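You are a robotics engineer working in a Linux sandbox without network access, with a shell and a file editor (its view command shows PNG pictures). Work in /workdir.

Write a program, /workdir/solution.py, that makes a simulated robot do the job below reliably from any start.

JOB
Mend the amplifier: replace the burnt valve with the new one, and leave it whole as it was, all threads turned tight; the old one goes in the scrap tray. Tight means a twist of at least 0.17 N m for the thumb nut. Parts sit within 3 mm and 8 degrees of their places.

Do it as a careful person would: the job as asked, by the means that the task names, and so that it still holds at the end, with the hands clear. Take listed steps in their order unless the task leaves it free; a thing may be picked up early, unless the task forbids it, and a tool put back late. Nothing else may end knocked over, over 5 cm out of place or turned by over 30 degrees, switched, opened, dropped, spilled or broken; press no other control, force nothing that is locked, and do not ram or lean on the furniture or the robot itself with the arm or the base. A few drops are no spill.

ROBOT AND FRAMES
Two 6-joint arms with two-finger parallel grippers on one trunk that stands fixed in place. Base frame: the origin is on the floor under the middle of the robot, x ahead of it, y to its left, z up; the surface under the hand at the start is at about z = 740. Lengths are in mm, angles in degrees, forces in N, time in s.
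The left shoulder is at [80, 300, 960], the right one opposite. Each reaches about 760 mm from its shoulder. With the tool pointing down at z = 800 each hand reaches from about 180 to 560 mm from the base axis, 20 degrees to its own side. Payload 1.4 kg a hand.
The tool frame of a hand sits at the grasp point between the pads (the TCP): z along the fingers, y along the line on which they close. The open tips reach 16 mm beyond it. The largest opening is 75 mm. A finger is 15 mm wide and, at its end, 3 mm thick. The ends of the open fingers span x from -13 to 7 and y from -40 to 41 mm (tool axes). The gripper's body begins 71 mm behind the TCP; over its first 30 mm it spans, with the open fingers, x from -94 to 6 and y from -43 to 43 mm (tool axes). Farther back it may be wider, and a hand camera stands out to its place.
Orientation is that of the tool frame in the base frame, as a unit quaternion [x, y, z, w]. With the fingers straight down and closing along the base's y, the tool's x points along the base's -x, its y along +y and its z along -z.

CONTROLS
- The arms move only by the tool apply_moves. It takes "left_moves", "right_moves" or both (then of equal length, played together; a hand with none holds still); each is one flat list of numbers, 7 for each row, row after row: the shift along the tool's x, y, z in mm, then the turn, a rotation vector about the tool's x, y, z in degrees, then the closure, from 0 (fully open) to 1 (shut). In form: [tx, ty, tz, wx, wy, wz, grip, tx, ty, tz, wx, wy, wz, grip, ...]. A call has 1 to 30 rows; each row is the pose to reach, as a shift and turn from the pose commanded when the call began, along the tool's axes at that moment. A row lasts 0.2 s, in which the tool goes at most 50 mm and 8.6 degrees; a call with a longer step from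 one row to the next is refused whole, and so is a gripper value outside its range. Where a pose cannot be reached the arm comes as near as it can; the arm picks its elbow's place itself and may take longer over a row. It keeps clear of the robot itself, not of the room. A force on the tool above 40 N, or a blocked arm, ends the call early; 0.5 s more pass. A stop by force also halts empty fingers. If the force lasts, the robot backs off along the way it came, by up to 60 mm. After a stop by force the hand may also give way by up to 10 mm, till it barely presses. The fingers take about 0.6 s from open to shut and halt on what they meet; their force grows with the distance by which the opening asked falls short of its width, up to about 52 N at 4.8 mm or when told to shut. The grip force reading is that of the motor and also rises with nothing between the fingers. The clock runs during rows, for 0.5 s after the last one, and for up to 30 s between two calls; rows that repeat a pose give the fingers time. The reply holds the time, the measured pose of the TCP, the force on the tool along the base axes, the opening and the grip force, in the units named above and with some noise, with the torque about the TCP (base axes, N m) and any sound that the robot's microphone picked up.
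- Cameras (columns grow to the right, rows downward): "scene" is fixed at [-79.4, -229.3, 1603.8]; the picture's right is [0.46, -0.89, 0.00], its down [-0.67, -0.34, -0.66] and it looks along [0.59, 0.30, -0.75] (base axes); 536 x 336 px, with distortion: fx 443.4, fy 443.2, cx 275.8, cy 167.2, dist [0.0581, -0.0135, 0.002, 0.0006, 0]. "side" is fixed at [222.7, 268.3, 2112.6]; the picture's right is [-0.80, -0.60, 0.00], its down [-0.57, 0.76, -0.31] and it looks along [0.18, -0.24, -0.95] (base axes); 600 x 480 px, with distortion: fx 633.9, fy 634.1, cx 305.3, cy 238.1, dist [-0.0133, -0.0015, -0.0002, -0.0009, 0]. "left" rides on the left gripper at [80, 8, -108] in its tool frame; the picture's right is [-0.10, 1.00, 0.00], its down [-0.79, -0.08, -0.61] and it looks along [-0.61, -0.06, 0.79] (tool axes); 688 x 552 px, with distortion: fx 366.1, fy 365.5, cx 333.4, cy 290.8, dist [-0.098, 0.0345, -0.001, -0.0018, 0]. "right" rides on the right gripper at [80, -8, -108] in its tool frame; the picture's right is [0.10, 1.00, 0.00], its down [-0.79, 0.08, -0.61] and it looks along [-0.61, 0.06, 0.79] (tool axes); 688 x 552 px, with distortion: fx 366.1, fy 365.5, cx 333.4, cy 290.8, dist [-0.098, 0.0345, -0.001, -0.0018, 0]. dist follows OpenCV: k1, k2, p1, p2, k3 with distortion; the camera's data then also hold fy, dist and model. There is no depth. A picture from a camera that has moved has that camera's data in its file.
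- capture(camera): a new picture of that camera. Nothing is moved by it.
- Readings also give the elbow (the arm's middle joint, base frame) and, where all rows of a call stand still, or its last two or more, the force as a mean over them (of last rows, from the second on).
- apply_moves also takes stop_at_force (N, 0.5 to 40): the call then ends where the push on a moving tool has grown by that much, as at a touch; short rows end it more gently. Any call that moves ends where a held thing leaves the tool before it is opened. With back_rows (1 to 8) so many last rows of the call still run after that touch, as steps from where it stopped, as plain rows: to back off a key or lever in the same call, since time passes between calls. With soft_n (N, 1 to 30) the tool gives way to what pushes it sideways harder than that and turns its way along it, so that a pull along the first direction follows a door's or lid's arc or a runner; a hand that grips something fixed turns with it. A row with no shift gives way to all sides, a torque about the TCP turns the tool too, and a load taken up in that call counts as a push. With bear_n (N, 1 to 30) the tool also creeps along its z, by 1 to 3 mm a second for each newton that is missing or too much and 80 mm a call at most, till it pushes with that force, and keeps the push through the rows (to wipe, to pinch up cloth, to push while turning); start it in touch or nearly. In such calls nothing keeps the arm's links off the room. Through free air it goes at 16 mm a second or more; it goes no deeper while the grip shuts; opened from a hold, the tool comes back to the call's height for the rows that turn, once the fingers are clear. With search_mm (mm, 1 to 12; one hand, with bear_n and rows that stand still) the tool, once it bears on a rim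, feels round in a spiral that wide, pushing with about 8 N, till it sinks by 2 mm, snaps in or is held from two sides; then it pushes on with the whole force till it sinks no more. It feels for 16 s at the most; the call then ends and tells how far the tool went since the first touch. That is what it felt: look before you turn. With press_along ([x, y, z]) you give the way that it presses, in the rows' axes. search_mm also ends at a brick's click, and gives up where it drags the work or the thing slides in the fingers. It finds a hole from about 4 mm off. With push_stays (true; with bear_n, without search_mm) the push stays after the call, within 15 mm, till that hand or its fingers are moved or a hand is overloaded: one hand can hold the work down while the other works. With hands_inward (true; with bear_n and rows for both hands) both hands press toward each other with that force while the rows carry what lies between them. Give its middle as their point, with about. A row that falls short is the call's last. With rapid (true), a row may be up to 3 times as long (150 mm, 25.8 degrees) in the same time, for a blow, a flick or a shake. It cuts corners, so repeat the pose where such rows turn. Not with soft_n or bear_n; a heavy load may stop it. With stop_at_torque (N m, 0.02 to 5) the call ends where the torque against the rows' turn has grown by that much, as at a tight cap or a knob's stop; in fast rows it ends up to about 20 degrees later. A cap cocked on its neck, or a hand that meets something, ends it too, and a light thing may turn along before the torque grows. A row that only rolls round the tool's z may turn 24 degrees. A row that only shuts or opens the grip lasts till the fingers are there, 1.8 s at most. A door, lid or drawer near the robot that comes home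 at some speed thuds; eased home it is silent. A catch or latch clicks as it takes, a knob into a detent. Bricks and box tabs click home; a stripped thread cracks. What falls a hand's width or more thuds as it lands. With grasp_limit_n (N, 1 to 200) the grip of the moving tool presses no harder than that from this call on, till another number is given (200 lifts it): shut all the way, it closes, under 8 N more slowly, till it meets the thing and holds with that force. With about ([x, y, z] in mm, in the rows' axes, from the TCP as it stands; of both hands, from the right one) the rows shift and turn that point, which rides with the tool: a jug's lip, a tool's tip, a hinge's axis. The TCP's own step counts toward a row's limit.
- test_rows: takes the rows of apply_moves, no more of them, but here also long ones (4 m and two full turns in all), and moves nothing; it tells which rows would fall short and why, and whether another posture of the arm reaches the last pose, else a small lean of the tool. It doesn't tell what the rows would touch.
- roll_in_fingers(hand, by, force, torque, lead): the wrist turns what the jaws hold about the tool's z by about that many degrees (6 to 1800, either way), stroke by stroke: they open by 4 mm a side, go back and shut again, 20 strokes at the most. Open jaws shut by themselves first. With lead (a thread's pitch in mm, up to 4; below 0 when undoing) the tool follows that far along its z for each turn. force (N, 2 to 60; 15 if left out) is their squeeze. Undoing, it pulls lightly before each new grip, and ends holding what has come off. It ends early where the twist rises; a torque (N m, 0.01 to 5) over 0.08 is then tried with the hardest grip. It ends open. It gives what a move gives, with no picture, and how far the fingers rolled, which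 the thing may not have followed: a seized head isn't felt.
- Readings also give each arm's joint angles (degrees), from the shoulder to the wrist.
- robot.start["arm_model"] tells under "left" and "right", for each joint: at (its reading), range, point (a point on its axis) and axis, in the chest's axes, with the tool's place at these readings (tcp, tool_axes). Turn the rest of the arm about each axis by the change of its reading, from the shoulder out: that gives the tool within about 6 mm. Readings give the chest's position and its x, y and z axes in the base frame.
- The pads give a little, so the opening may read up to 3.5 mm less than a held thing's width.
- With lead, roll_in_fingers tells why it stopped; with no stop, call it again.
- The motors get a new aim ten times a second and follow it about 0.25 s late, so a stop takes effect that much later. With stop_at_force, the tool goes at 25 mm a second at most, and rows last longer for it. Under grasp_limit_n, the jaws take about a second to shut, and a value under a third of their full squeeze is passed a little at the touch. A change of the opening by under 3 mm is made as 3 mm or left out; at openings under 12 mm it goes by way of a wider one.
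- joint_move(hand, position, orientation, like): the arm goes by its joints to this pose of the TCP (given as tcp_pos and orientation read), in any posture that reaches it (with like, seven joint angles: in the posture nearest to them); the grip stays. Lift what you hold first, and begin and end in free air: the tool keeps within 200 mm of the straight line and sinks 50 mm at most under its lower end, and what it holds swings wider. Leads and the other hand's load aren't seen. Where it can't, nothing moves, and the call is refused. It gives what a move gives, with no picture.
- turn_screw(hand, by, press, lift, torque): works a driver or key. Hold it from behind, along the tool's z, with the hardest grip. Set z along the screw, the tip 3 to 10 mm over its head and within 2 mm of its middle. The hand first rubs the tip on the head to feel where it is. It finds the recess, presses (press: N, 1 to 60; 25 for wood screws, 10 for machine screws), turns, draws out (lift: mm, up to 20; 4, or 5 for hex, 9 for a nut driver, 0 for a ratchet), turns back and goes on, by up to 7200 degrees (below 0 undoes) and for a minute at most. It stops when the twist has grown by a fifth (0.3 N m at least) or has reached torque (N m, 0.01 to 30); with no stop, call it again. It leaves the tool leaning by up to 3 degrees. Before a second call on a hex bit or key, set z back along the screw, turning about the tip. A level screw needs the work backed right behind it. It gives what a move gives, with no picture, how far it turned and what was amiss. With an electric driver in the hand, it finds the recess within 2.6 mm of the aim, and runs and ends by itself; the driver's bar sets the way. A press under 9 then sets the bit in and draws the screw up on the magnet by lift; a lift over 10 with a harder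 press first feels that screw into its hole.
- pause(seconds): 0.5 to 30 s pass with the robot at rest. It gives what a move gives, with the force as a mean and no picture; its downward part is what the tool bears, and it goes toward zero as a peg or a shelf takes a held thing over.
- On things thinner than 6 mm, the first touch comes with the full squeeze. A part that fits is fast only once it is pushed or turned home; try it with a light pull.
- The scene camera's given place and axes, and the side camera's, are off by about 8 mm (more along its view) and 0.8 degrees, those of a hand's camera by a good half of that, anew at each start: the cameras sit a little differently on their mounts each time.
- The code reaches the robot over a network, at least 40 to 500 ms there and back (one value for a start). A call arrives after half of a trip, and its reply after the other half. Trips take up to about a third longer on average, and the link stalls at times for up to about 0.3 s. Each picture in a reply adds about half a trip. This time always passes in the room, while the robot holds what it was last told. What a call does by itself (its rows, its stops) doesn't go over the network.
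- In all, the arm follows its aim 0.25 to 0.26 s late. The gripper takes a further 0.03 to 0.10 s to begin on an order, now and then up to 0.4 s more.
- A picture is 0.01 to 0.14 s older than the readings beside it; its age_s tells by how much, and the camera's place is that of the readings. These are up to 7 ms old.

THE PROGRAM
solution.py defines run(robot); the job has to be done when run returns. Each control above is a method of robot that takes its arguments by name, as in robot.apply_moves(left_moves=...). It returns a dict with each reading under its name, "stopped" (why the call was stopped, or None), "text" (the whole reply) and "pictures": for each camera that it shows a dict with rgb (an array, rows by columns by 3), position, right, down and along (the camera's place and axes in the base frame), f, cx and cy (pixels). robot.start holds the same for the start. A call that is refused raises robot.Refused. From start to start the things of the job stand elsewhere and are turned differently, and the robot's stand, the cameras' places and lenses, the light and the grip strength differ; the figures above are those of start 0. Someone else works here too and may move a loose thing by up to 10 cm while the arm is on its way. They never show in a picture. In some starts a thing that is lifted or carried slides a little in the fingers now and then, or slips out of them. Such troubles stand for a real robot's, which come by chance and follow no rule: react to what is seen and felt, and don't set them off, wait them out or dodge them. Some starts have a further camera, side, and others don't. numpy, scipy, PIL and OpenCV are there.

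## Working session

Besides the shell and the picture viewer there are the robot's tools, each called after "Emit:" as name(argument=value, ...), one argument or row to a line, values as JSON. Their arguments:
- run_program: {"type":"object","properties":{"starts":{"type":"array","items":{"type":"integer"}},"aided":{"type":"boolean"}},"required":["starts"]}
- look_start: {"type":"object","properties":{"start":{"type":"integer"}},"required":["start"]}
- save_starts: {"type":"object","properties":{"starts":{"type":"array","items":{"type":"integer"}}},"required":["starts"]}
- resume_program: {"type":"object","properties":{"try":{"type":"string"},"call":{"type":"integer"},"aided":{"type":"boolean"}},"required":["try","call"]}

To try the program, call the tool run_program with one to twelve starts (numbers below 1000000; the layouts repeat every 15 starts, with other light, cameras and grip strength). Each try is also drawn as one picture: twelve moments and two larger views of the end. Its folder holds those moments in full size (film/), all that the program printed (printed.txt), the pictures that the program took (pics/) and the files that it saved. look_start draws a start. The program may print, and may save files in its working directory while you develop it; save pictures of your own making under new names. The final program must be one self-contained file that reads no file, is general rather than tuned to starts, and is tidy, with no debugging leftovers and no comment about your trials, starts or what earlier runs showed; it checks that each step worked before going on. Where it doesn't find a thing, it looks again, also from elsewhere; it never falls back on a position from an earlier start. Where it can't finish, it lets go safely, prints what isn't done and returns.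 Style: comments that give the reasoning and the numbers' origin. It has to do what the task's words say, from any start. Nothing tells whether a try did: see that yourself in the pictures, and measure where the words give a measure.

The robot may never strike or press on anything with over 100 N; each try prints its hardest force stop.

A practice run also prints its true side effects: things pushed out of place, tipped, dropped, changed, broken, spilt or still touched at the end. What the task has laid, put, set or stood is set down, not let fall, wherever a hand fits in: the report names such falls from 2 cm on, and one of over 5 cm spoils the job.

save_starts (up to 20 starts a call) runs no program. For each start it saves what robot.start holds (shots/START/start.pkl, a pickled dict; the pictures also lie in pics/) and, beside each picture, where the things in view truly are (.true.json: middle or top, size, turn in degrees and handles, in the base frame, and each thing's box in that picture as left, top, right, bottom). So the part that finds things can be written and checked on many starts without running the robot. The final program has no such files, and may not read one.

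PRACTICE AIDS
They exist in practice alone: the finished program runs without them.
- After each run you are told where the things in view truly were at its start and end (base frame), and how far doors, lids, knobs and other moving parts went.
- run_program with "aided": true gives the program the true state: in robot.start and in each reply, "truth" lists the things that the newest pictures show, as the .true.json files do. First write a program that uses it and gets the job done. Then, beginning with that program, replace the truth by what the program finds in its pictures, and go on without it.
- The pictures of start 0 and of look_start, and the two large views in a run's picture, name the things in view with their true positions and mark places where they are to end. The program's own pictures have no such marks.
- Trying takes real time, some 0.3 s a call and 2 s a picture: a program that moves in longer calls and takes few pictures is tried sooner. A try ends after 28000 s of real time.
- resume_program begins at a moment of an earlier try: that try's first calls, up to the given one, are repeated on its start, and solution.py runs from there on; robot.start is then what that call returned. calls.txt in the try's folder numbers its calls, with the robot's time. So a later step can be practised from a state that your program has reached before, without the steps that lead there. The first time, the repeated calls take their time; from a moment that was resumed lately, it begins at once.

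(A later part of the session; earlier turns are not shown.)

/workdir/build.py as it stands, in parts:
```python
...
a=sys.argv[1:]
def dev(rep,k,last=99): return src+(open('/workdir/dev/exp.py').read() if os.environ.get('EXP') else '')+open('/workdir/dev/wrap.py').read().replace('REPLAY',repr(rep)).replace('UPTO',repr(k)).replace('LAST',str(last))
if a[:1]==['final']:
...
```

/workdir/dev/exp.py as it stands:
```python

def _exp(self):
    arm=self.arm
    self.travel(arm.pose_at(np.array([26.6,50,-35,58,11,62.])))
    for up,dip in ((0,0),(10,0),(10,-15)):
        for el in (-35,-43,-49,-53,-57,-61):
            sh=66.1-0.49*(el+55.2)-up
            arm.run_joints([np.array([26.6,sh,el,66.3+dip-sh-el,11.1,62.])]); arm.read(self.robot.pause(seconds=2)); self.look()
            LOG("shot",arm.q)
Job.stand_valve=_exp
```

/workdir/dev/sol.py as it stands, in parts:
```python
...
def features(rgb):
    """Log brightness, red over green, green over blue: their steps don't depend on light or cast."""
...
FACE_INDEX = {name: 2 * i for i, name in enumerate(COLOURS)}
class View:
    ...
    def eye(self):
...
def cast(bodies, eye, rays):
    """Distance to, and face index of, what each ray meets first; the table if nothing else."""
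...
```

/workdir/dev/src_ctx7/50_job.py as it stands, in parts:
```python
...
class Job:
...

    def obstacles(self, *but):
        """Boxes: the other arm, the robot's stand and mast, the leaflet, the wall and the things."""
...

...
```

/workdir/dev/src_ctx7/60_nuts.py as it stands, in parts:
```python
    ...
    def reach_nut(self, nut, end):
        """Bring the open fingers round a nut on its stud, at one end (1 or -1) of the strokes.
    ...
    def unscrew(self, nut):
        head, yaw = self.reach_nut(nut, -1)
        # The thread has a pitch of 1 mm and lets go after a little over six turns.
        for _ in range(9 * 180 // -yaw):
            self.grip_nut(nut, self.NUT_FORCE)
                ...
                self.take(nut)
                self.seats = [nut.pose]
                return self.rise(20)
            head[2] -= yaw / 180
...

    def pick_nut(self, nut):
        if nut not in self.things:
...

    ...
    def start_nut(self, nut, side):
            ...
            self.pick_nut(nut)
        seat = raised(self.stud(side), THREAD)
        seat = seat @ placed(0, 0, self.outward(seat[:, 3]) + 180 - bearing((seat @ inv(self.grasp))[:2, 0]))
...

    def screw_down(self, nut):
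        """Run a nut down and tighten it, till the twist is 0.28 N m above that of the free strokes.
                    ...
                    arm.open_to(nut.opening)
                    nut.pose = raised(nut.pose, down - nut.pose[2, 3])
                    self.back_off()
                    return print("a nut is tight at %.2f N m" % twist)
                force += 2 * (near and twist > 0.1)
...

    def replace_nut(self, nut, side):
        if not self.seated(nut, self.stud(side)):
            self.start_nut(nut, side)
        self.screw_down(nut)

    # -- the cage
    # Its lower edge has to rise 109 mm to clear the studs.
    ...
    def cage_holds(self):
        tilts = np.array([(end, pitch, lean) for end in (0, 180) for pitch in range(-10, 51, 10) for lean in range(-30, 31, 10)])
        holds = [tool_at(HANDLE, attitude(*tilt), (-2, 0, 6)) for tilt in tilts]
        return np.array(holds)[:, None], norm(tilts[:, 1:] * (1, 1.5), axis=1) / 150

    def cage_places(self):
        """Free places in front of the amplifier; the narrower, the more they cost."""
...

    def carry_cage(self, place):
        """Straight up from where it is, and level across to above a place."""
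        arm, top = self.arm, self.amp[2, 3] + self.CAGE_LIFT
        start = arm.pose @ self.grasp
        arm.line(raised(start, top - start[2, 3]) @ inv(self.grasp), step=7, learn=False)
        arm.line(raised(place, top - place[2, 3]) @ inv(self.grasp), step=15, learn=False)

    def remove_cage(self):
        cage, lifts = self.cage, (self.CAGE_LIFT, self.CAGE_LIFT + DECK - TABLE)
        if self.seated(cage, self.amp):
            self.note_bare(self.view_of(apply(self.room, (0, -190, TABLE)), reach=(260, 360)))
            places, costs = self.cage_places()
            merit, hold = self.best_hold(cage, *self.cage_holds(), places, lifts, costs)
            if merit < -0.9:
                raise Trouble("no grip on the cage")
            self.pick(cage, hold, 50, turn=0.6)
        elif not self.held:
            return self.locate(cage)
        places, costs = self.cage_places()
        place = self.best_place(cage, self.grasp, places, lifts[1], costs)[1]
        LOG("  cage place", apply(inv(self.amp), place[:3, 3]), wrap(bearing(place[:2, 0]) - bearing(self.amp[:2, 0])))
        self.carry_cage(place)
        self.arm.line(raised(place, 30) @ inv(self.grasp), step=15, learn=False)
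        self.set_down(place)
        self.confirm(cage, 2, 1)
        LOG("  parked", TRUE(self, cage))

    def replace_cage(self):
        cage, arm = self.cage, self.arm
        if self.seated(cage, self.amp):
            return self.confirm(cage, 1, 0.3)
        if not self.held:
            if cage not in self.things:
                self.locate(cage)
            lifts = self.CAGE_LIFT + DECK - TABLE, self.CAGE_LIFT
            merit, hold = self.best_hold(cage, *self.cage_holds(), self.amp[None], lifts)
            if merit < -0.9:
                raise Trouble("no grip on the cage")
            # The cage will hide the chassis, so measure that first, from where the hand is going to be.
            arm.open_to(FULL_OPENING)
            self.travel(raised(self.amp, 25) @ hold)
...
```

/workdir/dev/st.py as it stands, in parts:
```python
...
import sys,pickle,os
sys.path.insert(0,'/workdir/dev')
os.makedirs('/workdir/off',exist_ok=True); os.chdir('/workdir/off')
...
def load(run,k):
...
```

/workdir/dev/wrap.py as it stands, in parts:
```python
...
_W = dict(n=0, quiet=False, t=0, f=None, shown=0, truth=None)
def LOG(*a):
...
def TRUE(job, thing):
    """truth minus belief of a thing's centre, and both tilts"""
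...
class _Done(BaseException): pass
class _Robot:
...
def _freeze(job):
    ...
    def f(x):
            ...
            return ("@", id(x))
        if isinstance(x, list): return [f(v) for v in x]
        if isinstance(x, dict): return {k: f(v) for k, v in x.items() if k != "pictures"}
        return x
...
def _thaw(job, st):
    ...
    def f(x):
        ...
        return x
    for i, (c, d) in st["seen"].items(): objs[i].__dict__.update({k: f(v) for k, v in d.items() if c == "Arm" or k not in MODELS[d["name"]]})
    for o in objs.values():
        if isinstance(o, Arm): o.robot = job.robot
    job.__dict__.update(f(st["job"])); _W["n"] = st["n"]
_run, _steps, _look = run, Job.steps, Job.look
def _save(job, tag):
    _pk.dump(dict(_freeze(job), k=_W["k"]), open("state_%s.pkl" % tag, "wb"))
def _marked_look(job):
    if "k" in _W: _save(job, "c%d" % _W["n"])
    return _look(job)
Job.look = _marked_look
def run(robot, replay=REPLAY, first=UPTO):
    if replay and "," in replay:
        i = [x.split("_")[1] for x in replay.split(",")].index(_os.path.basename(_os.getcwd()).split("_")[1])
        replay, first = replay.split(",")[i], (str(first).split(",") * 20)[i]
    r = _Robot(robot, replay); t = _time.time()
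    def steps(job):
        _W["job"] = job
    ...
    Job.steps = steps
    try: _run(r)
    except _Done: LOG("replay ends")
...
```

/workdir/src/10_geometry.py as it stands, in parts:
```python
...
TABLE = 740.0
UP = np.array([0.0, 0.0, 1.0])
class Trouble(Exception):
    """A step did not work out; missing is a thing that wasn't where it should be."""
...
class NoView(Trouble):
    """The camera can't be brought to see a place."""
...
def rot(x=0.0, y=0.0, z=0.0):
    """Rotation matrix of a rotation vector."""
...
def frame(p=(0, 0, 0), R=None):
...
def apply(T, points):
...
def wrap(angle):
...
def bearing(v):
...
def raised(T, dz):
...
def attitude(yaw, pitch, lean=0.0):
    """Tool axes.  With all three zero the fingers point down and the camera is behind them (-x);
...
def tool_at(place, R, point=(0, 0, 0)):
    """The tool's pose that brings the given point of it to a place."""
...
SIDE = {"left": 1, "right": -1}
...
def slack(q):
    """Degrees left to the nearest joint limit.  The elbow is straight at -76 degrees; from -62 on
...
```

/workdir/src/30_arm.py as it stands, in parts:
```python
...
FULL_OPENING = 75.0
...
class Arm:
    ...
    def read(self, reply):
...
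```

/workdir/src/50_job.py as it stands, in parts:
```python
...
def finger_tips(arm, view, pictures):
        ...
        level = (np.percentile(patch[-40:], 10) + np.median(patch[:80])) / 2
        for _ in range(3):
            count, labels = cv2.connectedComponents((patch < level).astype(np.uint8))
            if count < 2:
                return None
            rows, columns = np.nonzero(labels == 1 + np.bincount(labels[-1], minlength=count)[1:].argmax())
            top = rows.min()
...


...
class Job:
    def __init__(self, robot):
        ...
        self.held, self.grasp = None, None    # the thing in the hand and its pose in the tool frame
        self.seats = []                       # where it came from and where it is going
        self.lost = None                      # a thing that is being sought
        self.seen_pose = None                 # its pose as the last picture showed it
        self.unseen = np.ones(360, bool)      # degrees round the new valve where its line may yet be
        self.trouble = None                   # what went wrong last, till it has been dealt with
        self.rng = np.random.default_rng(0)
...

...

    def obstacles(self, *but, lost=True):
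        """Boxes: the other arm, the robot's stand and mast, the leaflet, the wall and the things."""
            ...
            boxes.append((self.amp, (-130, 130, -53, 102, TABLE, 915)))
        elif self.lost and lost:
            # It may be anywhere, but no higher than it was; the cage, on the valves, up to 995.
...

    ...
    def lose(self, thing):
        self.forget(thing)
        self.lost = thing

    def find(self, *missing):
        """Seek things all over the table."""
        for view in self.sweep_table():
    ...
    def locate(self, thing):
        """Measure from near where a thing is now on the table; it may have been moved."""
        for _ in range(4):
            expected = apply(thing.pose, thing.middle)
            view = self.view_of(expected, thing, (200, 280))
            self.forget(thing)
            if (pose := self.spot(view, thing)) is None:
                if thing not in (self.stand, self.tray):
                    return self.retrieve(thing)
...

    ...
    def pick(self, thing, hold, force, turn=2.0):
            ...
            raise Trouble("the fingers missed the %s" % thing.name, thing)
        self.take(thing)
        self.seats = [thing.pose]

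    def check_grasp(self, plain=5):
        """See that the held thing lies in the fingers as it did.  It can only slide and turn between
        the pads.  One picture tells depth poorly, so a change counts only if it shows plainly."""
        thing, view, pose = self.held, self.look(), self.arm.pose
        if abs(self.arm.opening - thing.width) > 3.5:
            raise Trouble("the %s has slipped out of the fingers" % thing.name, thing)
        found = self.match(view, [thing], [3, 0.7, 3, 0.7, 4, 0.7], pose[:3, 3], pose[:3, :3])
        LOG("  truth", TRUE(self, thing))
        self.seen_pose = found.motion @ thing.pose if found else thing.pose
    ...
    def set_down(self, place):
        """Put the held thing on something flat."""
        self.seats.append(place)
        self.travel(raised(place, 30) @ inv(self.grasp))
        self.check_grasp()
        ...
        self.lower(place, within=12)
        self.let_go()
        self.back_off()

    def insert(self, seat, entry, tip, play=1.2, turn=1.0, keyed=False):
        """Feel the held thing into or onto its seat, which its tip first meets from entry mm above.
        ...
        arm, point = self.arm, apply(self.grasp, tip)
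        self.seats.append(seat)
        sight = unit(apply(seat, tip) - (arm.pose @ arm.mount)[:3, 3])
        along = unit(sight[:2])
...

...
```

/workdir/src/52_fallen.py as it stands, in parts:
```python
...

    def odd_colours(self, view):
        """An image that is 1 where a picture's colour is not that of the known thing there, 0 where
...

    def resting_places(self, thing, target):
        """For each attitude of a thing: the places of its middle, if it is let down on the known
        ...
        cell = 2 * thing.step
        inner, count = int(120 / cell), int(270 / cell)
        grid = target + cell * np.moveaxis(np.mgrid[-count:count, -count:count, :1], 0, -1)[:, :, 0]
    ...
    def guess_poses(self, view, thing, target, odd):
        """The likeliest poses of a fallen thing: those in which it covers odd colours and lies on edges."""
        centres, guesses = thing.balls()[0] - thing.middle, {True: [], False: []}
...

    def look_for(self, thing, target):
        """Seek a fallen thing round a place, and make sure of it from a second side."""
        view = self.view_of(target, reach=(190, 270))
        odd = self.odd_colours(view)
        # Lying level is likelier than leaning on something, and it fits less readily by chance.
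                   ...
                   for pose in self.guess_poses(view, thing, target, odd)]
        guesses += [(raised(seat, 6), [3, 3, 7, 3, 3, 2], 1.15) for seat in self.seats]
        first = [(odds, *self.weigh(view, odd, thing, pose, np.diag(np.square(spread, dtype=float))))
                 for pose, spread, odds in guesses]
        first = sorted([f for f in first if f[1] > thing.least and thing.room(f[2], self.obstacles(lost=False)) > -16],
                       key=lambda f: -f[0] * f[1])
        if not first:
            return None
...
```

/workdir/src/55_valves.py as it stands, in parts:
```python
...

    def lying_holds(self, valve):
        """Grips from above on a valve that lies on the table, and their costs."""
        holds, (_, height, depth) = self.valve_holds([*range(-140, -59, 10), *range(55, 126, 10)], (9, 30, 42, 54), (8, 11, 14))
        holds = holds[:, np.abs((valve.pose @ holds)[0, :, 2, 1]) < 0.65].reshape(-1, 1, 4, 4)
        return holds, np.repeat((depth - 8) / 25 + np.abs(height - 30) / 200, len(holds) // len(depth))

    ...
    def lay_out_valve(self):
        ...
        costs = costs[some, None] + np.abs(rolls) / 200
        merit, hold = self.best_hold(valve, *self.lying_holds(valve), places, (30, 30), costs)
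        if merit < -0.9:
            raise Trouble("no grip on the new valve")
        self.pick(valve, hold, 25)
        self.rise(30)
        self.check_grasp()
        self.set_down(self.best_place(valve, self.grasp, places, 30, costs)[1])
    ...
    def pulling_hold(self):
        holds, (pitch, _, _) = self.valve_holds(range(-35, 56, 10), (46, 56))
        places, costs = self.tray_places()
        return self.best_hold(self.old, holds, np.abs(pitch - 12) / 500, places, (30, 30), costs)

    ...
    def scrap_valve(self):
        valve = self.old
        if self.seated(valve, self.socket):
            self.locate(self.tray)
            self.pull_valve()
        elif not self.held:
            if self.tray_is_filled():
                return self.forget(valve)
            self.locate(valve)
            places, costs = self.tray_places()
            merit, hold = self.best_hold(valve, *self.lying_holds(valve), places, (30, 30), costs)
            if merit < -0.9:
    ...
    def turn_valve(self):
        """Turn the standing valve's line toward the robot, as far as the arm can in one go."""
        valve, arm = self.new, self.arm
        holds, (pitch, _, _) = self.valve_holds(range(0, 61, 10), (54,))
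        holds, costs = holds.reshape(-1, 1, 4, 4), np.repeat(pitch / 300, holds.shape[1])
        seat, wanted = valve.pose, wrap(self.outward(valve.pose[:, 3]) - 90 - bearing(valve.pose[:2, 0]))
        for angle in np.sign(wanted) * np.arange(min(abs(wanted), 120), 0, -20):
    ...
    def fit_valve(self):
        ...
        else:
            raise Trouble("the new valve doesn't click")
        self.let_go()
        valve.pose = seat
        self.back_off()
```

```bash
cd /workdir; cat > /tmp/e.py <<'E'
import sys;sys.path.insert(0,'/workdir/dev');from ed import *
# ---- seats
sub('50_job.py','''        self.seats = []                       # where it came from and where it is going
''','')
sub('50_job.py','''        self.take(thing)
        self.seats = [thing.pose]
''','''        self.take(thing)

    def fetch(self, thing, holds, hold_costs, places, place_costs, force):
        """Take a loose thing so that it can be put in one of the places, and lift it clear of what is round it."""
        lift = max(885 - apply(thing.pose, thing.middle)[2], 30) if self.on_amplifier(thing) else 30
        merit, hold = self.best_hold(thing, holds, hold_costs, places, (lift, 30), place_costs)
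        if merit < -0.9:
            raise Trouble("no grip on the %s" % thing.name)
        self.pick(thing, hold, force)
        self.rise(lift)
''')
sub('50_job.py','        self.seats.append(place)\n','')
sub('50_job.py','        self.seats.append(seat)\n','')
sub('50_job.py','def obstacles(self, *but, lost=True):','def obstacles(self, *but):')
sub('50_job.py','elif self.lost and lost:','elif self.lost:')
sub('50_job.py','''        self.trouble = None  ''','''        self.scrapped = self.fitted = False   # how far the job has got
        self.closed, self.tight = True, list(self.nuts)
        self.trouble = None  ''')
sub('50_job.py','''        self.lost = thing

''','''        self.lost = thing
        self.unseen |= thing is self.new

''')
sub('52_fallen.py','''        guesses += [(raised(seat, 6), [3, 3, 7, 3, 3, 2], 1.15) for seat in self.seats]
''','''        guesses += [(raised(seat, 6), [3, 3, 7, 3, 3, 2], 1.15) for seat in self.free_seats(thing)]
''')
cut('52_fallen.py','        first = sorted([f for f in first','        if not first:','''        first = sorted([f for f in first if f[1] > thing.least], key=lambda f: -f[0] * f[1])
''')
sub('52_fallen.py','''    def look_for(self''','''    def free_seats(self, thing):
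        """The seats into which a thing may have dropped."""
        if thing is self.cage:
            return [self.amp]
        seats, kin = ([self.stud(1), self.stud(-1)], self.nuts) if thing in self.nuts else ([self.hole, self.socket], (self.old, self.new))
        return [seat for seat in seats if not any(self.seated(other, seat) for other in kin)]

    def look_for(self''')
# ---- valves
cut('55_valves.py','    def lying_holds(self, valve):','        holds = holds[:, np.abs','''    def lying_holds(self, valve):
        """Grips from above on a valve that lies on or leans against something, and their costs."""
        pitches = [*range(-140, -59, 10), *range(55, 126, 10), *range(-45, 46, 15) * (not valve.is_level(valve.pose))]
        holds, (_, height, depth) = self.valve_holds(pitches, (9, 30, 42, 54), (8, 11, 14))
'''.replace("*range(-45, 46, 15) * (not valve.is_level(valve.pose))]","*(() if valve.is_level(valve.pose) else range(-45, 46, 15))]"))
sub('55_valves.py','''        merit, hold = self.best_hold(valve, *self.lying_holds(valve), places, (30, 30), costs)
        if merit < -0.9:
            raise Trouble("no grip on the new valve")
        self.pick(valve, hold, 25)
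        self.rise(30)
''','''        self.fetch(valve, *self.lying_holds(valve), places, costs, 25)
''')
sub('55_valves.py','''        for _ in range(3):
            self.locate(self.new)
            merit, hold = self.upending_hold()
            if merit > 0.3:
''','''        for _ in range(4):
            if self.on_table(self.new):
                self.locate(self.new)
            merit, hold = self.upending_hold()
            if merit > 0.3 and self.on_table(self.new):
''')
cut('55_valves.py','''        valve = self.old
        if self.seated(valve, self.socket):''','''        places, costs = self.tray_places()
        place = self''','''        valve = self.old
        if self.scrapped:
            return
        if not self.held:
            self.locate(self.tray)
            if self.seated(valve, self.socket):
                self.pull_valve()
            else:
                self.fetch(valve, *self.lying_holds(valve), *self.tray_places(), 35)
''')
sub('55_valves.py','''        self.forget(valve)
        if not self.tray_is_filled():
            raise Trouble("the burnt valve is not in the tray")
''','''        self.lose(valve)
        self.regain()
        if not self.scrapped:
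            raise Trouble("the burnt valve is not in the tray")
''')
sub('55_valves.py','''        valve, arm = self.new, self.arm
        if self.held and self.best_place(valve, self.grasp, self.socket''','''        valve, arm = self.new, self.arm
        if self.fitted:
            return
        if self.held and self.best_place(valve, self.grasp, self.socket''')
sub('55_valves.py','''        self.let_go()
        valve.pose = seat
        self.back_off()
''' if 0 else '''            raise Trouble("the new valve doesn't click")
        self.let_go()
        valve.pose = seat
''','''            raise Trouble("the new valve doesn't click")
        self.let_go()
        valve.pose, self.fitted = seat, True
''')
# ---- nuts
sub('60_nuts.py','''                self.seats = [nut.pose]
''','')
sub('60_nuts.py','''        head, yaw = self.reach_nut(nut, -1)
''','''        head, yaw = self.reach_nut(nut, -1)
        self.tight = [other for other in self.tight if other is not nut]
''')
cut('60_nuts.py','    def pick_nut(self, nut):','        seat = raised(self.stud(side), THREAD)','''    def nut_holds(self):
        """Grips across a nut's head from all sides, and their costs.  The first is the one for screwing."""
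        figures = np.array([(pitch, depth) for depth in (0, 3, 5) for pitch in range(0, 360, 15)])
        holds = [tool_at(NUT_HEAD, attitude(0, self.NUT_PITCH + pitch), self.NUT_POINT + depth * UP) for pitch, depth in figures]
        return turned(np.eye(4), 10) @ np.array(holds)[:, None], figures[:, 1] / 25 + np.abs(wrap(figures[:, 0])) / 900

    def screwing_hold(self, nut):
        holds = self.nut_holds()[0][0]
        merit = self.rate(nut.pose @ holds, nut, 30)
        return merit.max(), holds[merit.argmax()]

    def nut_places(self, nut, count):
        """The best free places for a nut and their costs: near by, and out of the cage's way.  Where a
        grip can't stand it upright, it is laid on its rim with the head to the robot, for the next."""
        spots = np.mgrid[-240:241:15, -230:60:15, TABLE:TABLE + 1].reshape(3, -1).T
        places = np.array([frame(place) for place in apply(self.room, spots)])
        gaps = self.free_places(nut, places)
        costs = (np.maximum(40 - gaps, 0) / 60 + np.maximum(-110 - spots[:, 1], 0) / 250
                 + norm(places[:, :2, 3] - nut.pose[:2, 3], axis=1) / 1000)
        good = [i for i in np.argsort(costs) if gaps[i] > 15][:count]
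        if not good:
            raise Trouble("no room for a nut")
        on_rim = [tool_at(11.85 * UP, rot(z=self.outward(places[good[0], :, 3]) + yaw) @ rot(y=-90), NUT_HEAD) for yaw in (-40, 0, 40)]
        costs = costs[good, None] - costs[good[0]] + (0, 0.5, 0.5, 0.5)
        return turned(places[good, None] @ np.array([np.eye(4), *on_rim]), 15), costs[..., None]

    def park_nut(self, nut):
        """Stand a nut on the open table, from the hand or from wherever it has fallen."""
        for _ in range(5):
            if not self.held:
                if nut not in self.things:
                    self.retrieve(nut)
                if self.on_table(nut) and self.screwing_hold(nut)[0] > 0.1:
                    return
                self.note_bare(self.view_of(apply(self.room, (0, -130, TABLE)), reach=(260, 360)))
                holds, costs = self.nut_holds()
                self.fetch(nut, holds.reshape(-1, 1, 4, 4), np.repeat(costs, holds.shape[1]), *self.nut_places(nut, 16), 35)
            self.check_grasp()
            self.put_down()
            self.confirm(nut, 2, 2)
            LOG("  parked", apply(inv(self.amp), nut.pose[:3, 3]), TRUE(self, nut))
        raise Trouble("a nut can't be stood up")

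    def remove_nut(self, nut, side):
        if self.seated(nut, self.stud(side)):
            self.note_bare(self.view_of(apply(self.room, (60 * side, -130, TABLE)), reach=(260, 360)))
            self.unscrew(nut)
        self.park_nut(nut)

    def start_nut(self, nut, side):
        """Take a nut from the table, slip it over a stud and turn it onto the thread."""
        arm = self.arm
        self.park_nut(nut)
        self.pick(nut, self.screwing_hold(nut)[1], 40, turn=0)
        self.rise(25)
''')
sub('60_nuts.py','''                    nut.pose = raised(nut.pose, down - nut.pose[2, 3])
''','''                    nut.pose = raised(nut.pose, down - nut.pose[2, 3])
                    self.tight.append(nut)
''')
sub('60_nuts.py','''        if not self.seated(nut, self.stud(side)):
            self.start_nut(nut, side)
        self.screw_down(nut)
''','''        if not self.seated(nut, self.stud(side)):
            self.start_nut(nut, side)
        if nut not in self.tight:
            self.screw_down(nut)
''')
# ---- cage
sub('60_nuts.py','''        tilts = np.array([(end, pitch, lean) for end in (0, 180) for pitch in range(-10, 51, 10) for lean in range(-30, 31, 10)])
''','''        most = 30 if self.cage.is_level(self.cage.pose) else 60
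        tilts = np.array([(end, pitch, lean) for end in (0, 180) for pitch in range(-10, 51, 10) for lean in range(-most, most + 1, 10)])
''')
sub('60_nuts.py','norm(tilts[:, 1:] * (1, 1.5), axis=1) / 150','norm(tilts[:, 1:] * (1, 1.5), axis=1) / (5 * most)')
cut('60_nuts.py','    def carry_cage(self, place):',None,'''    def carry_cage(self, place):
        """Straight up by the handle from where it is, righting it on the way, and level across to above a place."""
        arm, start = self.arm, self.arm.pose @ self.grasp
        above = tool_at(np.r_[apply(start, HANDLE)[:2], HANDLE[2] + self.CAGE_LIFT], rot(z=bearing(start[:2, 0])), HANDLE)
        arm.line(above @ inv(self.grasp), step=7, learn=False)
        arm.line(raised(place, self.CAGE_LIFT - place[2, 3]) @ inv(self.grasp), step=15, learn=False)

    def cage_hold(self, places, costs=0.0):
        lifts = self.CAGE_LIFT + HANDLE[2] - apply(self.cage.pose, HANDLE)[2], self.CAGE_LIFT - places[0, 2, 3]
        merit, hold = self.best_hold(self.cage, *self.cage_holds(), places, lifts, costs)
        if merit < -0.9:
            raise Trouble("no grip on the cage")
        return hold

    def park_cage(self):
        """Stand it on the open table, from the amplifier, from the hand or from wherever it has fallen."""
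        cage = self.cage
        if not self.held:
            if self.on_table(cage) and cage.room(cage.pose, self.chassis.boxes()) > 20:
                return
            self.note_bare(self.view_of(apply(self.room, (0, -190, TABLE)), reach=(260, 360)))
            self.pick(cage, self.cage_hold(*self.cage_places()), 50, turn=0.6)
        self.closed = False
        places, costs = self.cage_places()
        place = self.best_place(cage, self.grasp, places, self.CAGE_LIFT + DECK - TABLE, costs)[1]
        LOG("  cage place", apply(inv(self.amp), place[:3, 3]), wrap(bearing(place[:2, 0]) - bearing(self.amp[:2, 0])))
        self.carry_cage(place)
        self.arm.line(raised(place, 30) @ inv(self.grasp), step=15, learn=False)
        self.set_down(place)
        self.confirm(cage, 2, 1)
        LOG("  parked", TRUE(self, cage))

    def lower_cage(self):
        cage, arm = self.cage, self.arm
        self.park_cage()
        hold = self.cage_hold(self.amp[None])
        # The cage will hide the chassis, so measure that first, from where the hand is going to be.
        arm.open_to(FULL_OPENING)
        self.travel(raised(self.amp, 25) @ hold)
        self.shift_amplifier(self.near_chassis(self.look(), (0, 0, 850)))
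        self.pick(cage, hold, 50, turn=1)
        self.carry_cage(self.amp)
        self.check_grasp()
        entry = STUD_TOP - CAGE_TOP + 2
        arm.line(raised(self.amp, entry + 12) @ inv(self.grasp), step=6, learn=False)
        self.check_grasp(plain=0)
        self.insert(self.amp, entry, CAGE_TOP * UP, turn=0.35)
        self.lower(self.amp, 4, within=3)
        self.let_go()
        cage.pose = self.amp
        self.back_off()

    def replace_cage(self):
        # If it has slipped, it may have dropped home by itself; on a stud's tip that end is 15 mm higher.
        ends = apply(inv(self.amp) @ self.cage.pose, [(x, 0, CAGE_TOP) for x in (-STUD_X, STUD_X)])
        if self.held or norm(ends - [(x, 0, CAGE_TOP) for x in (-STUD_X, STUD_X)], axis=1).max() > 5:
            self.lower_cage()
        self.confirm(self.cage, 1, 0.3)
        self.cage.pose, self.closed = self.amp, True
        LOG("  cage on", TRUE(self, self.cage))
''')
E
python3 /tmp/e.py
cat > src/80_steps.py <<'E'

    # -- when something goes wrong

    def recover(self, missing):
        """Get the hand free, and stop trusting the place of what has gone missing."""
        arm, thing = self.arm, self.held
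        if thing and abs(arm.opening - thing.width) > 3.5:
            thing.pose = arm.pose @ self.grasp
            self.press(0)
            self.held, arm.load, missing = None, [], thing
        if missing not in (None, self.chassis, self.held):
            self.lose(missing)
        if self.held:
            # What doesn't follow a pull of 20 mm (8 N) is fast in a socket or on a thread.
            low = arm.pose
            self.press(-thing.weight)
            if slack(arm.joints_for(raised(low, 20))) > 0:
                self.rise(20, step=4)
                if arm.pose[2, 3] < low[2, 3] + 8:
                    self.let_go()
        if not self.held:
            arm.relax()
            arm.open_to(max(arm.opening, 36))
            self.back_off()
            if missing is self.chassis:
                self.locate_amplifier()

    def regain(self):
        """Find what is lost.  The burnt valve may already be where it belongs."""
        if self.lost is self.old and self.tray_is_filled():
            self.lost, self.scrapped = None, True
        elif self.lost:
            self.retrieve(self.lost)

    def put_down(self):
        """Leave the held thing on a free part of the table."""
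        thing = self.held
        if thing is self.cage:
            return self.park_cage()
        if thing in self.nuts:
            places, costs = self.nut_places(thing, 60)
        else:
            places = np.array([lying(*apply(self.room, (x, y, 0))[:2], yaw)
                               for x in range(-300, 130, 30) for y in range(-260, -80, 30) for yaw in range(0, 360, 20)])
            places, costs = turned(places[np.argsort(-self.free_places(thing, places))[:200]], 15), 0.0
        merit, place = self.best_place(thing, self.grasp, places, 30, costs)
        if merit < -0.9:
            raise Trouble("no place for the %s" % thing.name)
        self.set_down(place)

    def clear_hand(self):
        if self.held:
            self.put_down()
        self.travel(frame((280, 300 * SIDE[self.arm.hand], 985), attitude(0, 10)))

    def attempt(self, name, step, *arguments, tries=6, seek=True):
        """Each step can be begun anew from whatever state a failed try has left.  Returns whether it worked."""
        for _ in range(tries):
            try:
                trouble, self.trouble = self.trouble, None
                if trouble and self.things:
                    self.recover(getattr(trouble, "missing", None))
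                if seek:
                    self.regain()
                step(*arguments)
                return True
            except Exception as trouble:    # whatever it is, the arm must not be left in the work
                self.trouble = trouble
                print("%s: %s" % (name, trouble))
        return False

    # -- the whole job

    def on_nuts(self, name, step):
        """Do a step for both nuts.  One that has fallen out of sight or reach is left for later."""
        for nut, side in zip(self.nuts, (1, -1)):
            if not self.attempt(name, step, nut, side, tries=4):
                if self.held or self.seated(nut, self.stud(side)):
                    return False
                self.lost = None
        return True

    def mend(self):
        do = self.attempt
        ready = (do("finding the amplifier", self.find_work) and do("measuring the arm", self.calibrate)
                 and do("finding the loose parts", self.survey) and do("standing the new valve", self.stand_valve))
        # A nut that has fallen behind the cage can only be got at with the cage off.  If that happens
        # while the nuts go back on, it takes a second round.
        for _ in range(2):
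            ready = (ready and self.on_nuts("taking off a nut", self.remove_nut) and do("taking off the cage", self.park_cage)
                     and do("scrapping the burnt valve", self.scrap_valve) and do("fitting the new valve", self.fit_valve)
                     and self.on_nuts("gathering a nut", lambda nut, _: self.park_nut(nut)))
            at_hand = all(self.on_table(nut) for nut in self.nuts)
            ready = ready and do("putting back the cage", self.replace_cage) and self.on_nuts("screwing on a nut", self.replace_nut)
            if not ready or not at_hand or len(self.tight) == len(self.nuts):
                break
        if self.arm:
            do("clearing the hand", self.clear_hand, seek=False)

    def undone(self):
        states = {"the burnt valve is not in the tray": self.scrapped, "the new valve is not fitted": self.fitted,
                  "the cage is not on": self.closed, "a nut is not on tight": len(self.tight) == len(self.nuts),
                  "the hand is not clear": not self.trouble}
        return [what for what, done in states.items() if not done]
E
cat > src/90_run.py <<'E'


def run(robot):
    job = Job(robot)
    job.mend()
    print("NOT DONE: " + "; ".join(job.undone()) if job.undone() else "The amplifier is mended.")
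E
cat > /tmp/e.py <<'E'
import sys;sys.path.insert(0,'/workdir/dev');from ed import *
sub('dev/wrap.py','_run, _steps, _look = run, Job.steps, Job.look','_run, _attempt, _look = run, Job.attempt, Job.look')
cut('dev/wrap.py','    def steps(job):','    try: _run(r)','''    S = dict(k=-1, begin=0)
    def attempt(job, name, step, *args, **kw):
        S["k"] += 1; k = S["k"]
        if k == 0:
            _W["job"] = job
            if replay and str(first) != "0":
                st = _pk.load(open("/workdir/runs/%s/state_%s.pkl" % (replay, first), "rb"))
                _thaw(job, st); r.log = r.old["log"][:_W["n"]]; S["begin"] = st["k"] if "k" in st else int(first)
                _W["truth"] = r.log[-1]["r"].get("truth")
        if k < S["begin"]: return True
        if k >= LAST: raise _Done()
        _W["k"] = k; _save(job, k); LOG("STEP", k, name, "call", _W["n"], "real", _time.time() - t)
        if "_hook" in globals(): _hook(job, k)
        return _attempt(job, name, step, *args, **kw)
    Job.attempt = attempt
    def _print(*a):
        import sys, builtins
        x = sys.exc_info()[1]
        if isinstance(x, Trouble): LOG("TROUBLE", x, [f.name for f in _tb.extract_tb(x.__traceback__)][1:])
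        elif x: LOG("CRASH", _tb.format_exc())
        else: LOG("PRINT", *a)
        builtins.print(*a)
    globals()["print"] = _print
''')
sub('dev/wrap.py','''def _marked_look(job):
    if "k" in _W: _save(job, "c%d" % _W["n"])
    return _look(job)
Job.look = _marked_look
''','''def _marked_look(job):
    if "k" in _W: _save(job, "c%d" % _W["n"])
    return _look(job)
Job.look = _marked_look
_retrieve = Job.retrieve
def _marked_retrieve(job, thing):
    if "k" in _W: job.lose(thing); _save(job, "r%d" % _W["n"])
    return _retrieve(job, thing)
Job.retrieve = _marked_retrieve
''')
sub('dev/wrap.py','''        if isinstance(x, list): return [f(v) for v in x]
        if isinstance(x, dict): return {k: f(v) for k, v in x.items() if k != "pictures"}''','''        if isinstance(x, Exception): return None
        if isinstance(x, list): return [f(v) for v in x]
        if isinstance(x, dict): return {k: f(v) for k, v in x.items() if k != "pictures"}''')
sub('dev/wrap.py','''        if isinstance(o, Arm): o.robot = job.robot
''','''        if isinstance(o, Arm):
            o.robot = job.robot
            if o.sent is None: o.sent, o.sure = o.q, False
''')
sub('dev/wrap.py','''    for i, (c, d) in st["seen"].items(): objs[i].__dict__.update(''','''    for i, (c, d) in st["seen"].items():
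        if c == "Arm": d.setdefault("sure", True)
    for i, (c, d) in st["seen"].items(): objs[i].__dict__.update(''')
E
python3 /tmp/e.py; python3 build.py
cat > /tmp/a.py <<'E'
from st import *
import time
def test(run,k,n,name):
    job=load(run,k); sol.SHOW=lambda *a:0
    thing={"nut":job.nuts[0],"cage":job.cage}[name]; job.lose(thing)
    job.arm.robot=job.robot
    class R:
        def capture(s,camera): return job.robot.old['log'][n-1]['r']
    job.arm.robot=R(); view=job.arm.look()
    last=apply(thing.pose,thing.middle); t=time.time()
    odd=job.odd_colours(view); cv2.imwrite('/workdir/v/%s.png'%name,np.hstack([view.rgb[...,::-1],np.dstack([np.uint8(odd*255)]*3)]))
    g=job.guess_poses(view,thing,np.r_[last[:2],800],odd); print('guess',time.time()-t,len(g))
    for p in g+[raised(s,6) for s in job.free_seats(thing)]:
        job.weigh(view,odd,thing,p,np.diag(np.square([3, 3, 1.5, 1, 1, 5] if thing.is_level(p) else [3,3,5,7,7,7],dtype=float)))
    print(time.time()-t)
test('036_start26','c732',733,'nut')
test('036_start22','c269',270,'cage')
cv2.imwrite('/workdir/v/a.png',np.vstack([cv2.imread('/workdir/v/%s.png'%n) for n in('nut','cage')]))
E
cd dev; python3 /tmp/a.py 2>&1 | tail -40 || true; cd ..; PYTHONPATH=dev python3 /tmp/a.py 2>&1 | tail -40
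```

```text
Traceback (most recent call last):
  File "/tmp/a.py", line 1, in <module>
    from st import *
ModuleNotFoundError: No module named 'st'
Traceback (most recent call last):
  File "/tmp/a.py", line 1, in <module>
    from st import *
  File "/workdir/dev/st.py", line 5, in <module>
    import sol
  File "/workdir/dev/sol.py", line 6, in <module>
    import cv2
ModuleNotFoundError: No module named 'cv2'
```

```bash
cd /workdir; echo $PYTHONPATH; cp /tmp/a.py dev/fa.py; python3 dev/fa.py 2>&1 | tail -40
```

```text
guess 18.72537636756897 13
   weigh [-43.  66. 884.] 0 True 0.35897243107124166 0.25423288
   weigh [  5.  41. 804.] 0 True 0.4889449721548399 0.9102547
   weigh [204.  32. 751.] 0 True 0.134824081381907 1.0
   weigh [ 14.  29. 901.] 0 True 0.09720381232404364 0.5511753
   weigh [  7.  -9. 935.] 0 True 0.1120268786654012 0.22916001
   weigh [  5.  41. 805.] 90 False 0.11969887899525652 0.9644437
   weigh [-43.  66. 886.] 19 False 0.24026068452684748 0.31244648
   weigh [-46.  68. 880.] 157 False 0.259883452736583 0.32929525
   weigh [-42.  66. 884.] 19 False 0.25595857861868815 0.32928956
   weigh [-43.  66. 885.] 91 False 0.09482327075849434 0.27762437
   weigh [-43.  67. 887.] 114 False 0.09902905653630369 0.18813021
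   weigh [-44.  67. 887.] 111 False 0.07557820909265066 0.20162447
   weigh [ 13.  31. 902.] 92 False 0.1793075623207119 0.87693614
   weigh [ 97.   1. 906.] 0 True 0.054997448469005505 0.056054723
   weigh [-102.    1.  907.] 0 True 0.02818052453873361 0.50000805
19.277158975601196
Traceback (most recent call last):
  File "/workdir/dev/fa.py", line 17, in <module>
    test('036_start22','c269',270,'cage')
    ~~~~^^^^^^^^^^^^^^^^^^^^^^^^^^^^^^^^^
  File "/workdir/dev/fa.py", line 12, in test
    g=job.guess_poses(view,thing,np.r_[last[:2],800],odd); print('guess',time.time()-t,len(g))
  File "/workdir/dev/sol.py", line 1692, in guess_poses
    for R, places in self.resting_places(thing, target):
                     ~~~~~~~~~~~~~~~~~~~^^^^^^^^^^^^^^^
  File "/workdir/dev/sol.py", line 1687, in resting_places
    yield R, np.c_[grid[i, j, :2], (height[i + di, j + dj] + under[:, None]).max(0)]
                                    ~~~~~~^^^^^^^^^^^^^^^^
IndexError: index 90 is out of bounds for axis 0 with size 90
```

```bash
cd /workdir; cat > /tmp/e.py <<'E'
import sys;sys.path.insert(0,'/workdir/dev');from ed import *
sub('52_fallen.py','int(120 / cell), int(270 / cell)','int(140 / cell), int(280 / cell)')
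cut('52_fallen.py','    def odd_colours(self, view):','    def resting_places','''    def odd_colours(self, view, thing):
        """An image that is 1 where a picture's colour is not that of the known thing there, 0 where
        it is, and a half where that can't be told.  For a nut it has to be brass, too."""
        tint = view.features[1::3, 1::3].reshape(-1, 3).copy()
        pixels = np.mgrid[1:view.width:3, 1:view.height:3].T
        rays = view.rays(pixels)
        depth, face = cast(self.things, view.eye, rays)
        hidden = view.hidden[1::3, 1::3].ravel() > 0
        face[hidden | ~self.over_table(view.eye + depth[:, None] * rays)] = -1
        # Yellow less red is about 0 for wood and all that is grey, and 0.5 to 0.6 for brass.
        brass = tint[:, 2] - tint[:, 1] - np.median((tint[:, 2] - tint[:, 1])[~hidden])
        for index in np.unique(face):
            tint[face == index] -= np.median(tint[face == index], 0)
        odd = np.where(face < 0, 0.5, np.clip(norm(tint * (0.6, 1, 1), axis=1) / 0.15 - 1.5, 0, 1))
        if thing in self.nuts:
            odd = np.where(hidden, 0.5, np.clip(brass / 0.15 - 1, 0, 1) * (face // 2 != FACE_INDEX["brass"] // 2))
        return cv2.resize(np.float32(odd).reshape(pixels.shape[:2]), (view.width, view.height))

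''')
sub('52_fallen.py','self.odd_colours(view)','self.odd_colours(view, thing)',2)
sub('dev/fa.py','odd_colours(view)','odd_colours(view,thing)')
E
python3 /tmp/e.py; python3 build.py;python3 dev/fa.py 2>&1 | tail -40
```

```text
guess 3.4557700157165527 13
   weigh [-44.  66. 883.] 0 True 0.3760264791932919 0.30810168
   weigh [  5.  41. 804.] 0 True 0.4945386629916775 0.62397695
   weigh [ 14.  29. 901.] 0 True 0.09720381232404364 0.4256649
   weigh [204.  32. 751.] 0 True 0.134824081381907 1.0
   weigh [-113.  -19.  901.] 0 True 0.009111255898713118 0.47467503
   weigh [-46.  68. 880.] 157 False 0.259883452736583 0.48497307
   weigh [  5.  43. 805.] 90 False 0.1133655611376279 0.69448996
   weigh [  5.  42. 805.] 91 False 0.10963957996308434 0.75148606
   weigh [-44.  67. 879.] 155 False 0.14030283042380193 0.33333334
   weigh [  4.  42. 805.] 91 False 0.13794244265228425 0.85920453
   weigh [-46.  65. 880.] 161 False 0.15487805872925714 0.32063094
   weigh [  5.  44. 805.] 90 False 0.16505890481618274 0.80474234
   weigh [  5.  44. 805.] 90 False 0.08484273347750045 0.8492157
   weigh [ 97.   1. 906.] 0 True 0.054997448469005505 0.0
   weigh [-102.    1.  907.] 0 True 0.02818052453873361 0.09761634
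4.0170087814331055
guess 0.684119701385498 0
   weigh [ -0.   0. 880.] 0 True 0.6769995336442974 0.1520472
0.8364255428314209
```

View /workdir/v/a.png

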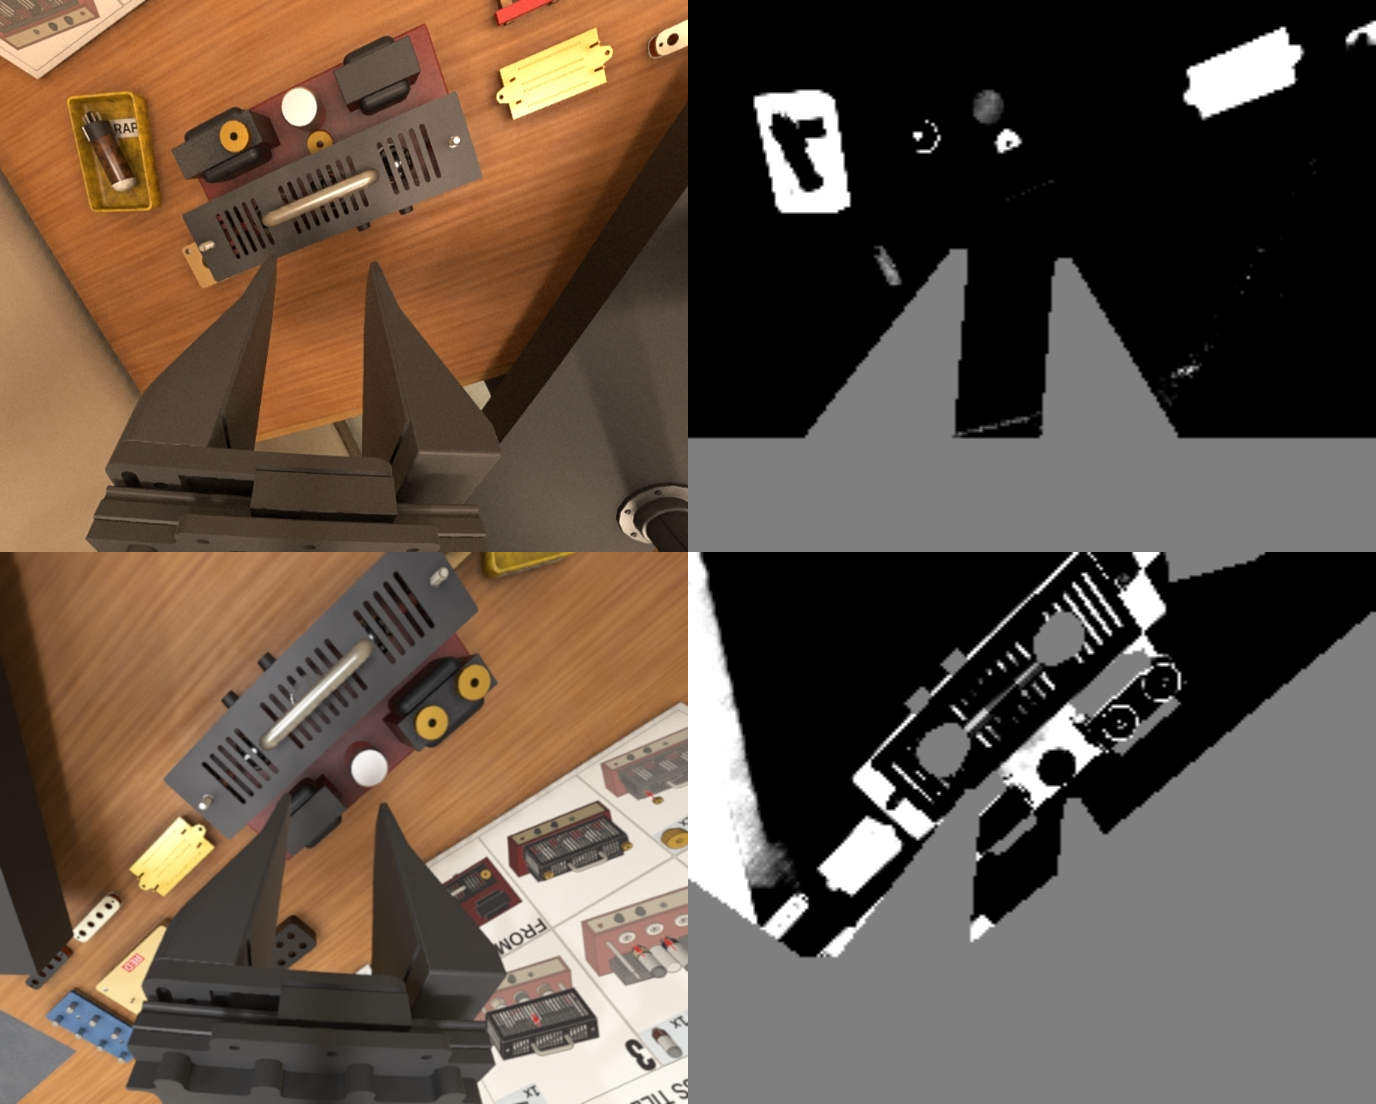

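```bash
cd /workdir; cat > /tmp/e.py <<'E'
import sys;sys.path.insert(0,'/workdir/dev');from ed import *
cut('52_fallen.py','    def odd_colours(self, view, thing):','    def resting_places','''    def colour_map(self, view, thing):
        """An image that is 1 where a picture's colour may be the thing's, 0 where it can't, and a half
        where that can't be told.  The cage is grey, a nut is brass, a valve is unlike what it covers."""
        colours = view.features[1::3, 1::3].reshape(-1, 3)
        pixels = np.mgrid[1:view.width:3, 1:view.height:3].T
        rays = view.rays(pixels)
        depth, face = cast(self.things, view.eye, rays)
        shown = (view.hidden[1::3, 1::3].ravel() == 0) & self.over_table(view.eye + depth[:, None] * rays)
        if (shown & (face == 0)).sum() < 100:
            raise NoView("the table is hidden")
        _, red, yellow = (colours - np.median(colours[shown & (face == 0)], 0)).T
        if thing is self.cage:
            like = -(red + yellow + 0.4) / 0.3
        elif thing in self.nuts:
            like = (yellow - red - 0.15) / 0.15
            for nut in set(self.nuts) & set(self.things):
                like[norm(np.cross(rays, apply(nut.pose, NUT_HEAD) - view.eye), axis=1) < 17] = 0
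        else:
            like = np.full(len(face), 0.5)
            for index in np.unique(face[shown & (face >= 0)]):
                part = shown & (face == index)
                like[part] = norm((colours[part] - np.median(colours[part], 0)) * (0.6, 1, 1), axis=1) / 0.15 - 1.5
        like = np.where(shown, np.clip(like, 0, 1), 0.5).reshape(pixels.shape[:2])
        return cv2.resize(np.float32(like), (view.width, view.height))

''')
s=open('/workdir/src/52_fallen.py').read().replace('odd_colours','colour_map').replace('covers odd colours','covers its colours')
import re; s=re.sub(r'\bodd\b','colours',s); open('/workdir/src/52_fallen.py','w').write(s)
sub('dev/fa.py','odd_colours','colour_map')
E
python3 /tmp/e.py; python3 build.py;python3 dev/fa.py 2>&1 | tail -40 | cut -c1-70
```

```text
guess 4.633575916290283 13
   weigh [  5.  41. 804.] 0 True 0.4945386629916775 0.63788956
   weigh [ 14.  29. 901.] 0 True 0.09720381232404364 0.45212206
   weigh [204.  32. 751.] 0 True 0.134824081381907 1.0
   weigh [  9.  71. 857.] 0 True 0.11318191938209114 0.5719865
   weigh [-117.  -14.  901.] 0 True 0.03299256109093293 0.42281273
   weigh [  5.  43. 805.] 90 False 0.1133655611376279 0.708812
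   weigh [  5.  42. 805.] 91 False 0.10963957996308434 0.75965124
   weigh [  5.  44. 805.] 90 False 0.16505890481618274 0.8211193
   weigh [  5.  44. 805.] 90 False 0.08484273347750045 0.85200113
   weigh [  5.  43. 805.] 91 False 0.12394348352998777 0.80867743
   weigh [  5.  43. 805.] 89 False 0.12521292588914912 0.8349115
   weigh [  6.  43. 805.] 91 False 0.14172230155838061 0.8172496
   weigh [  5.  44. 805.] 90 False 0.18313058133253407 0.84170383
   weigh [ 97.   1. 906.] 0 True 0.054997448469005505 0.0
   weigh [-102.    1.  907.] 0 True 0.02818052453873361 0.15936677
5.253759384155273
guess 8.487628936767578 13
   weigh [ 24.   0. 880.] 0 True 0.38504896394644467 0.9420293
   weigh [ 40.   8. 950.] 0 True 0.06372717781925337 0.6689303
   weigh [-37.  30. 957.] 0 True 0.02814537924645142 0.6054736
   weigh [ 41.   8. 952.] 0 True 0.07186325583655813 0.6574762
   weigh [-62.  -4. 912.] 0 True 0.10390720376802551 0.6832374
   weigh [ 33.  -2. 806.] 178 False 0.2501431156527175 0.91303974
   weigh [ -3.  58. 881.] 120 False 0.17384723231449442 0.6540072
   weigh [ 36.  -6. 920.] 61 False 0.07854576988062364 0.64602965
   weigh [ 41.  46. 862.] 144 False 0.13496187281803038 0.7176154
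   weigh [ 43.  58. 878.] 120 False 0.16666447460218095 0.6251437
   weigh [ 50.  22. 948.] 19 False 0.07416460152789246 0.68861324
   weigh [-40.  10. 894.] 164 False 0.14070476264178539 0.58675486
   weigh [-14.   4. 932.] 41 False 0.08889928145040547 0.66651636
   weigh [ -0.   0. 880.] 0 True 0.6769995336442974 0.96805733
10.347907304763794
```

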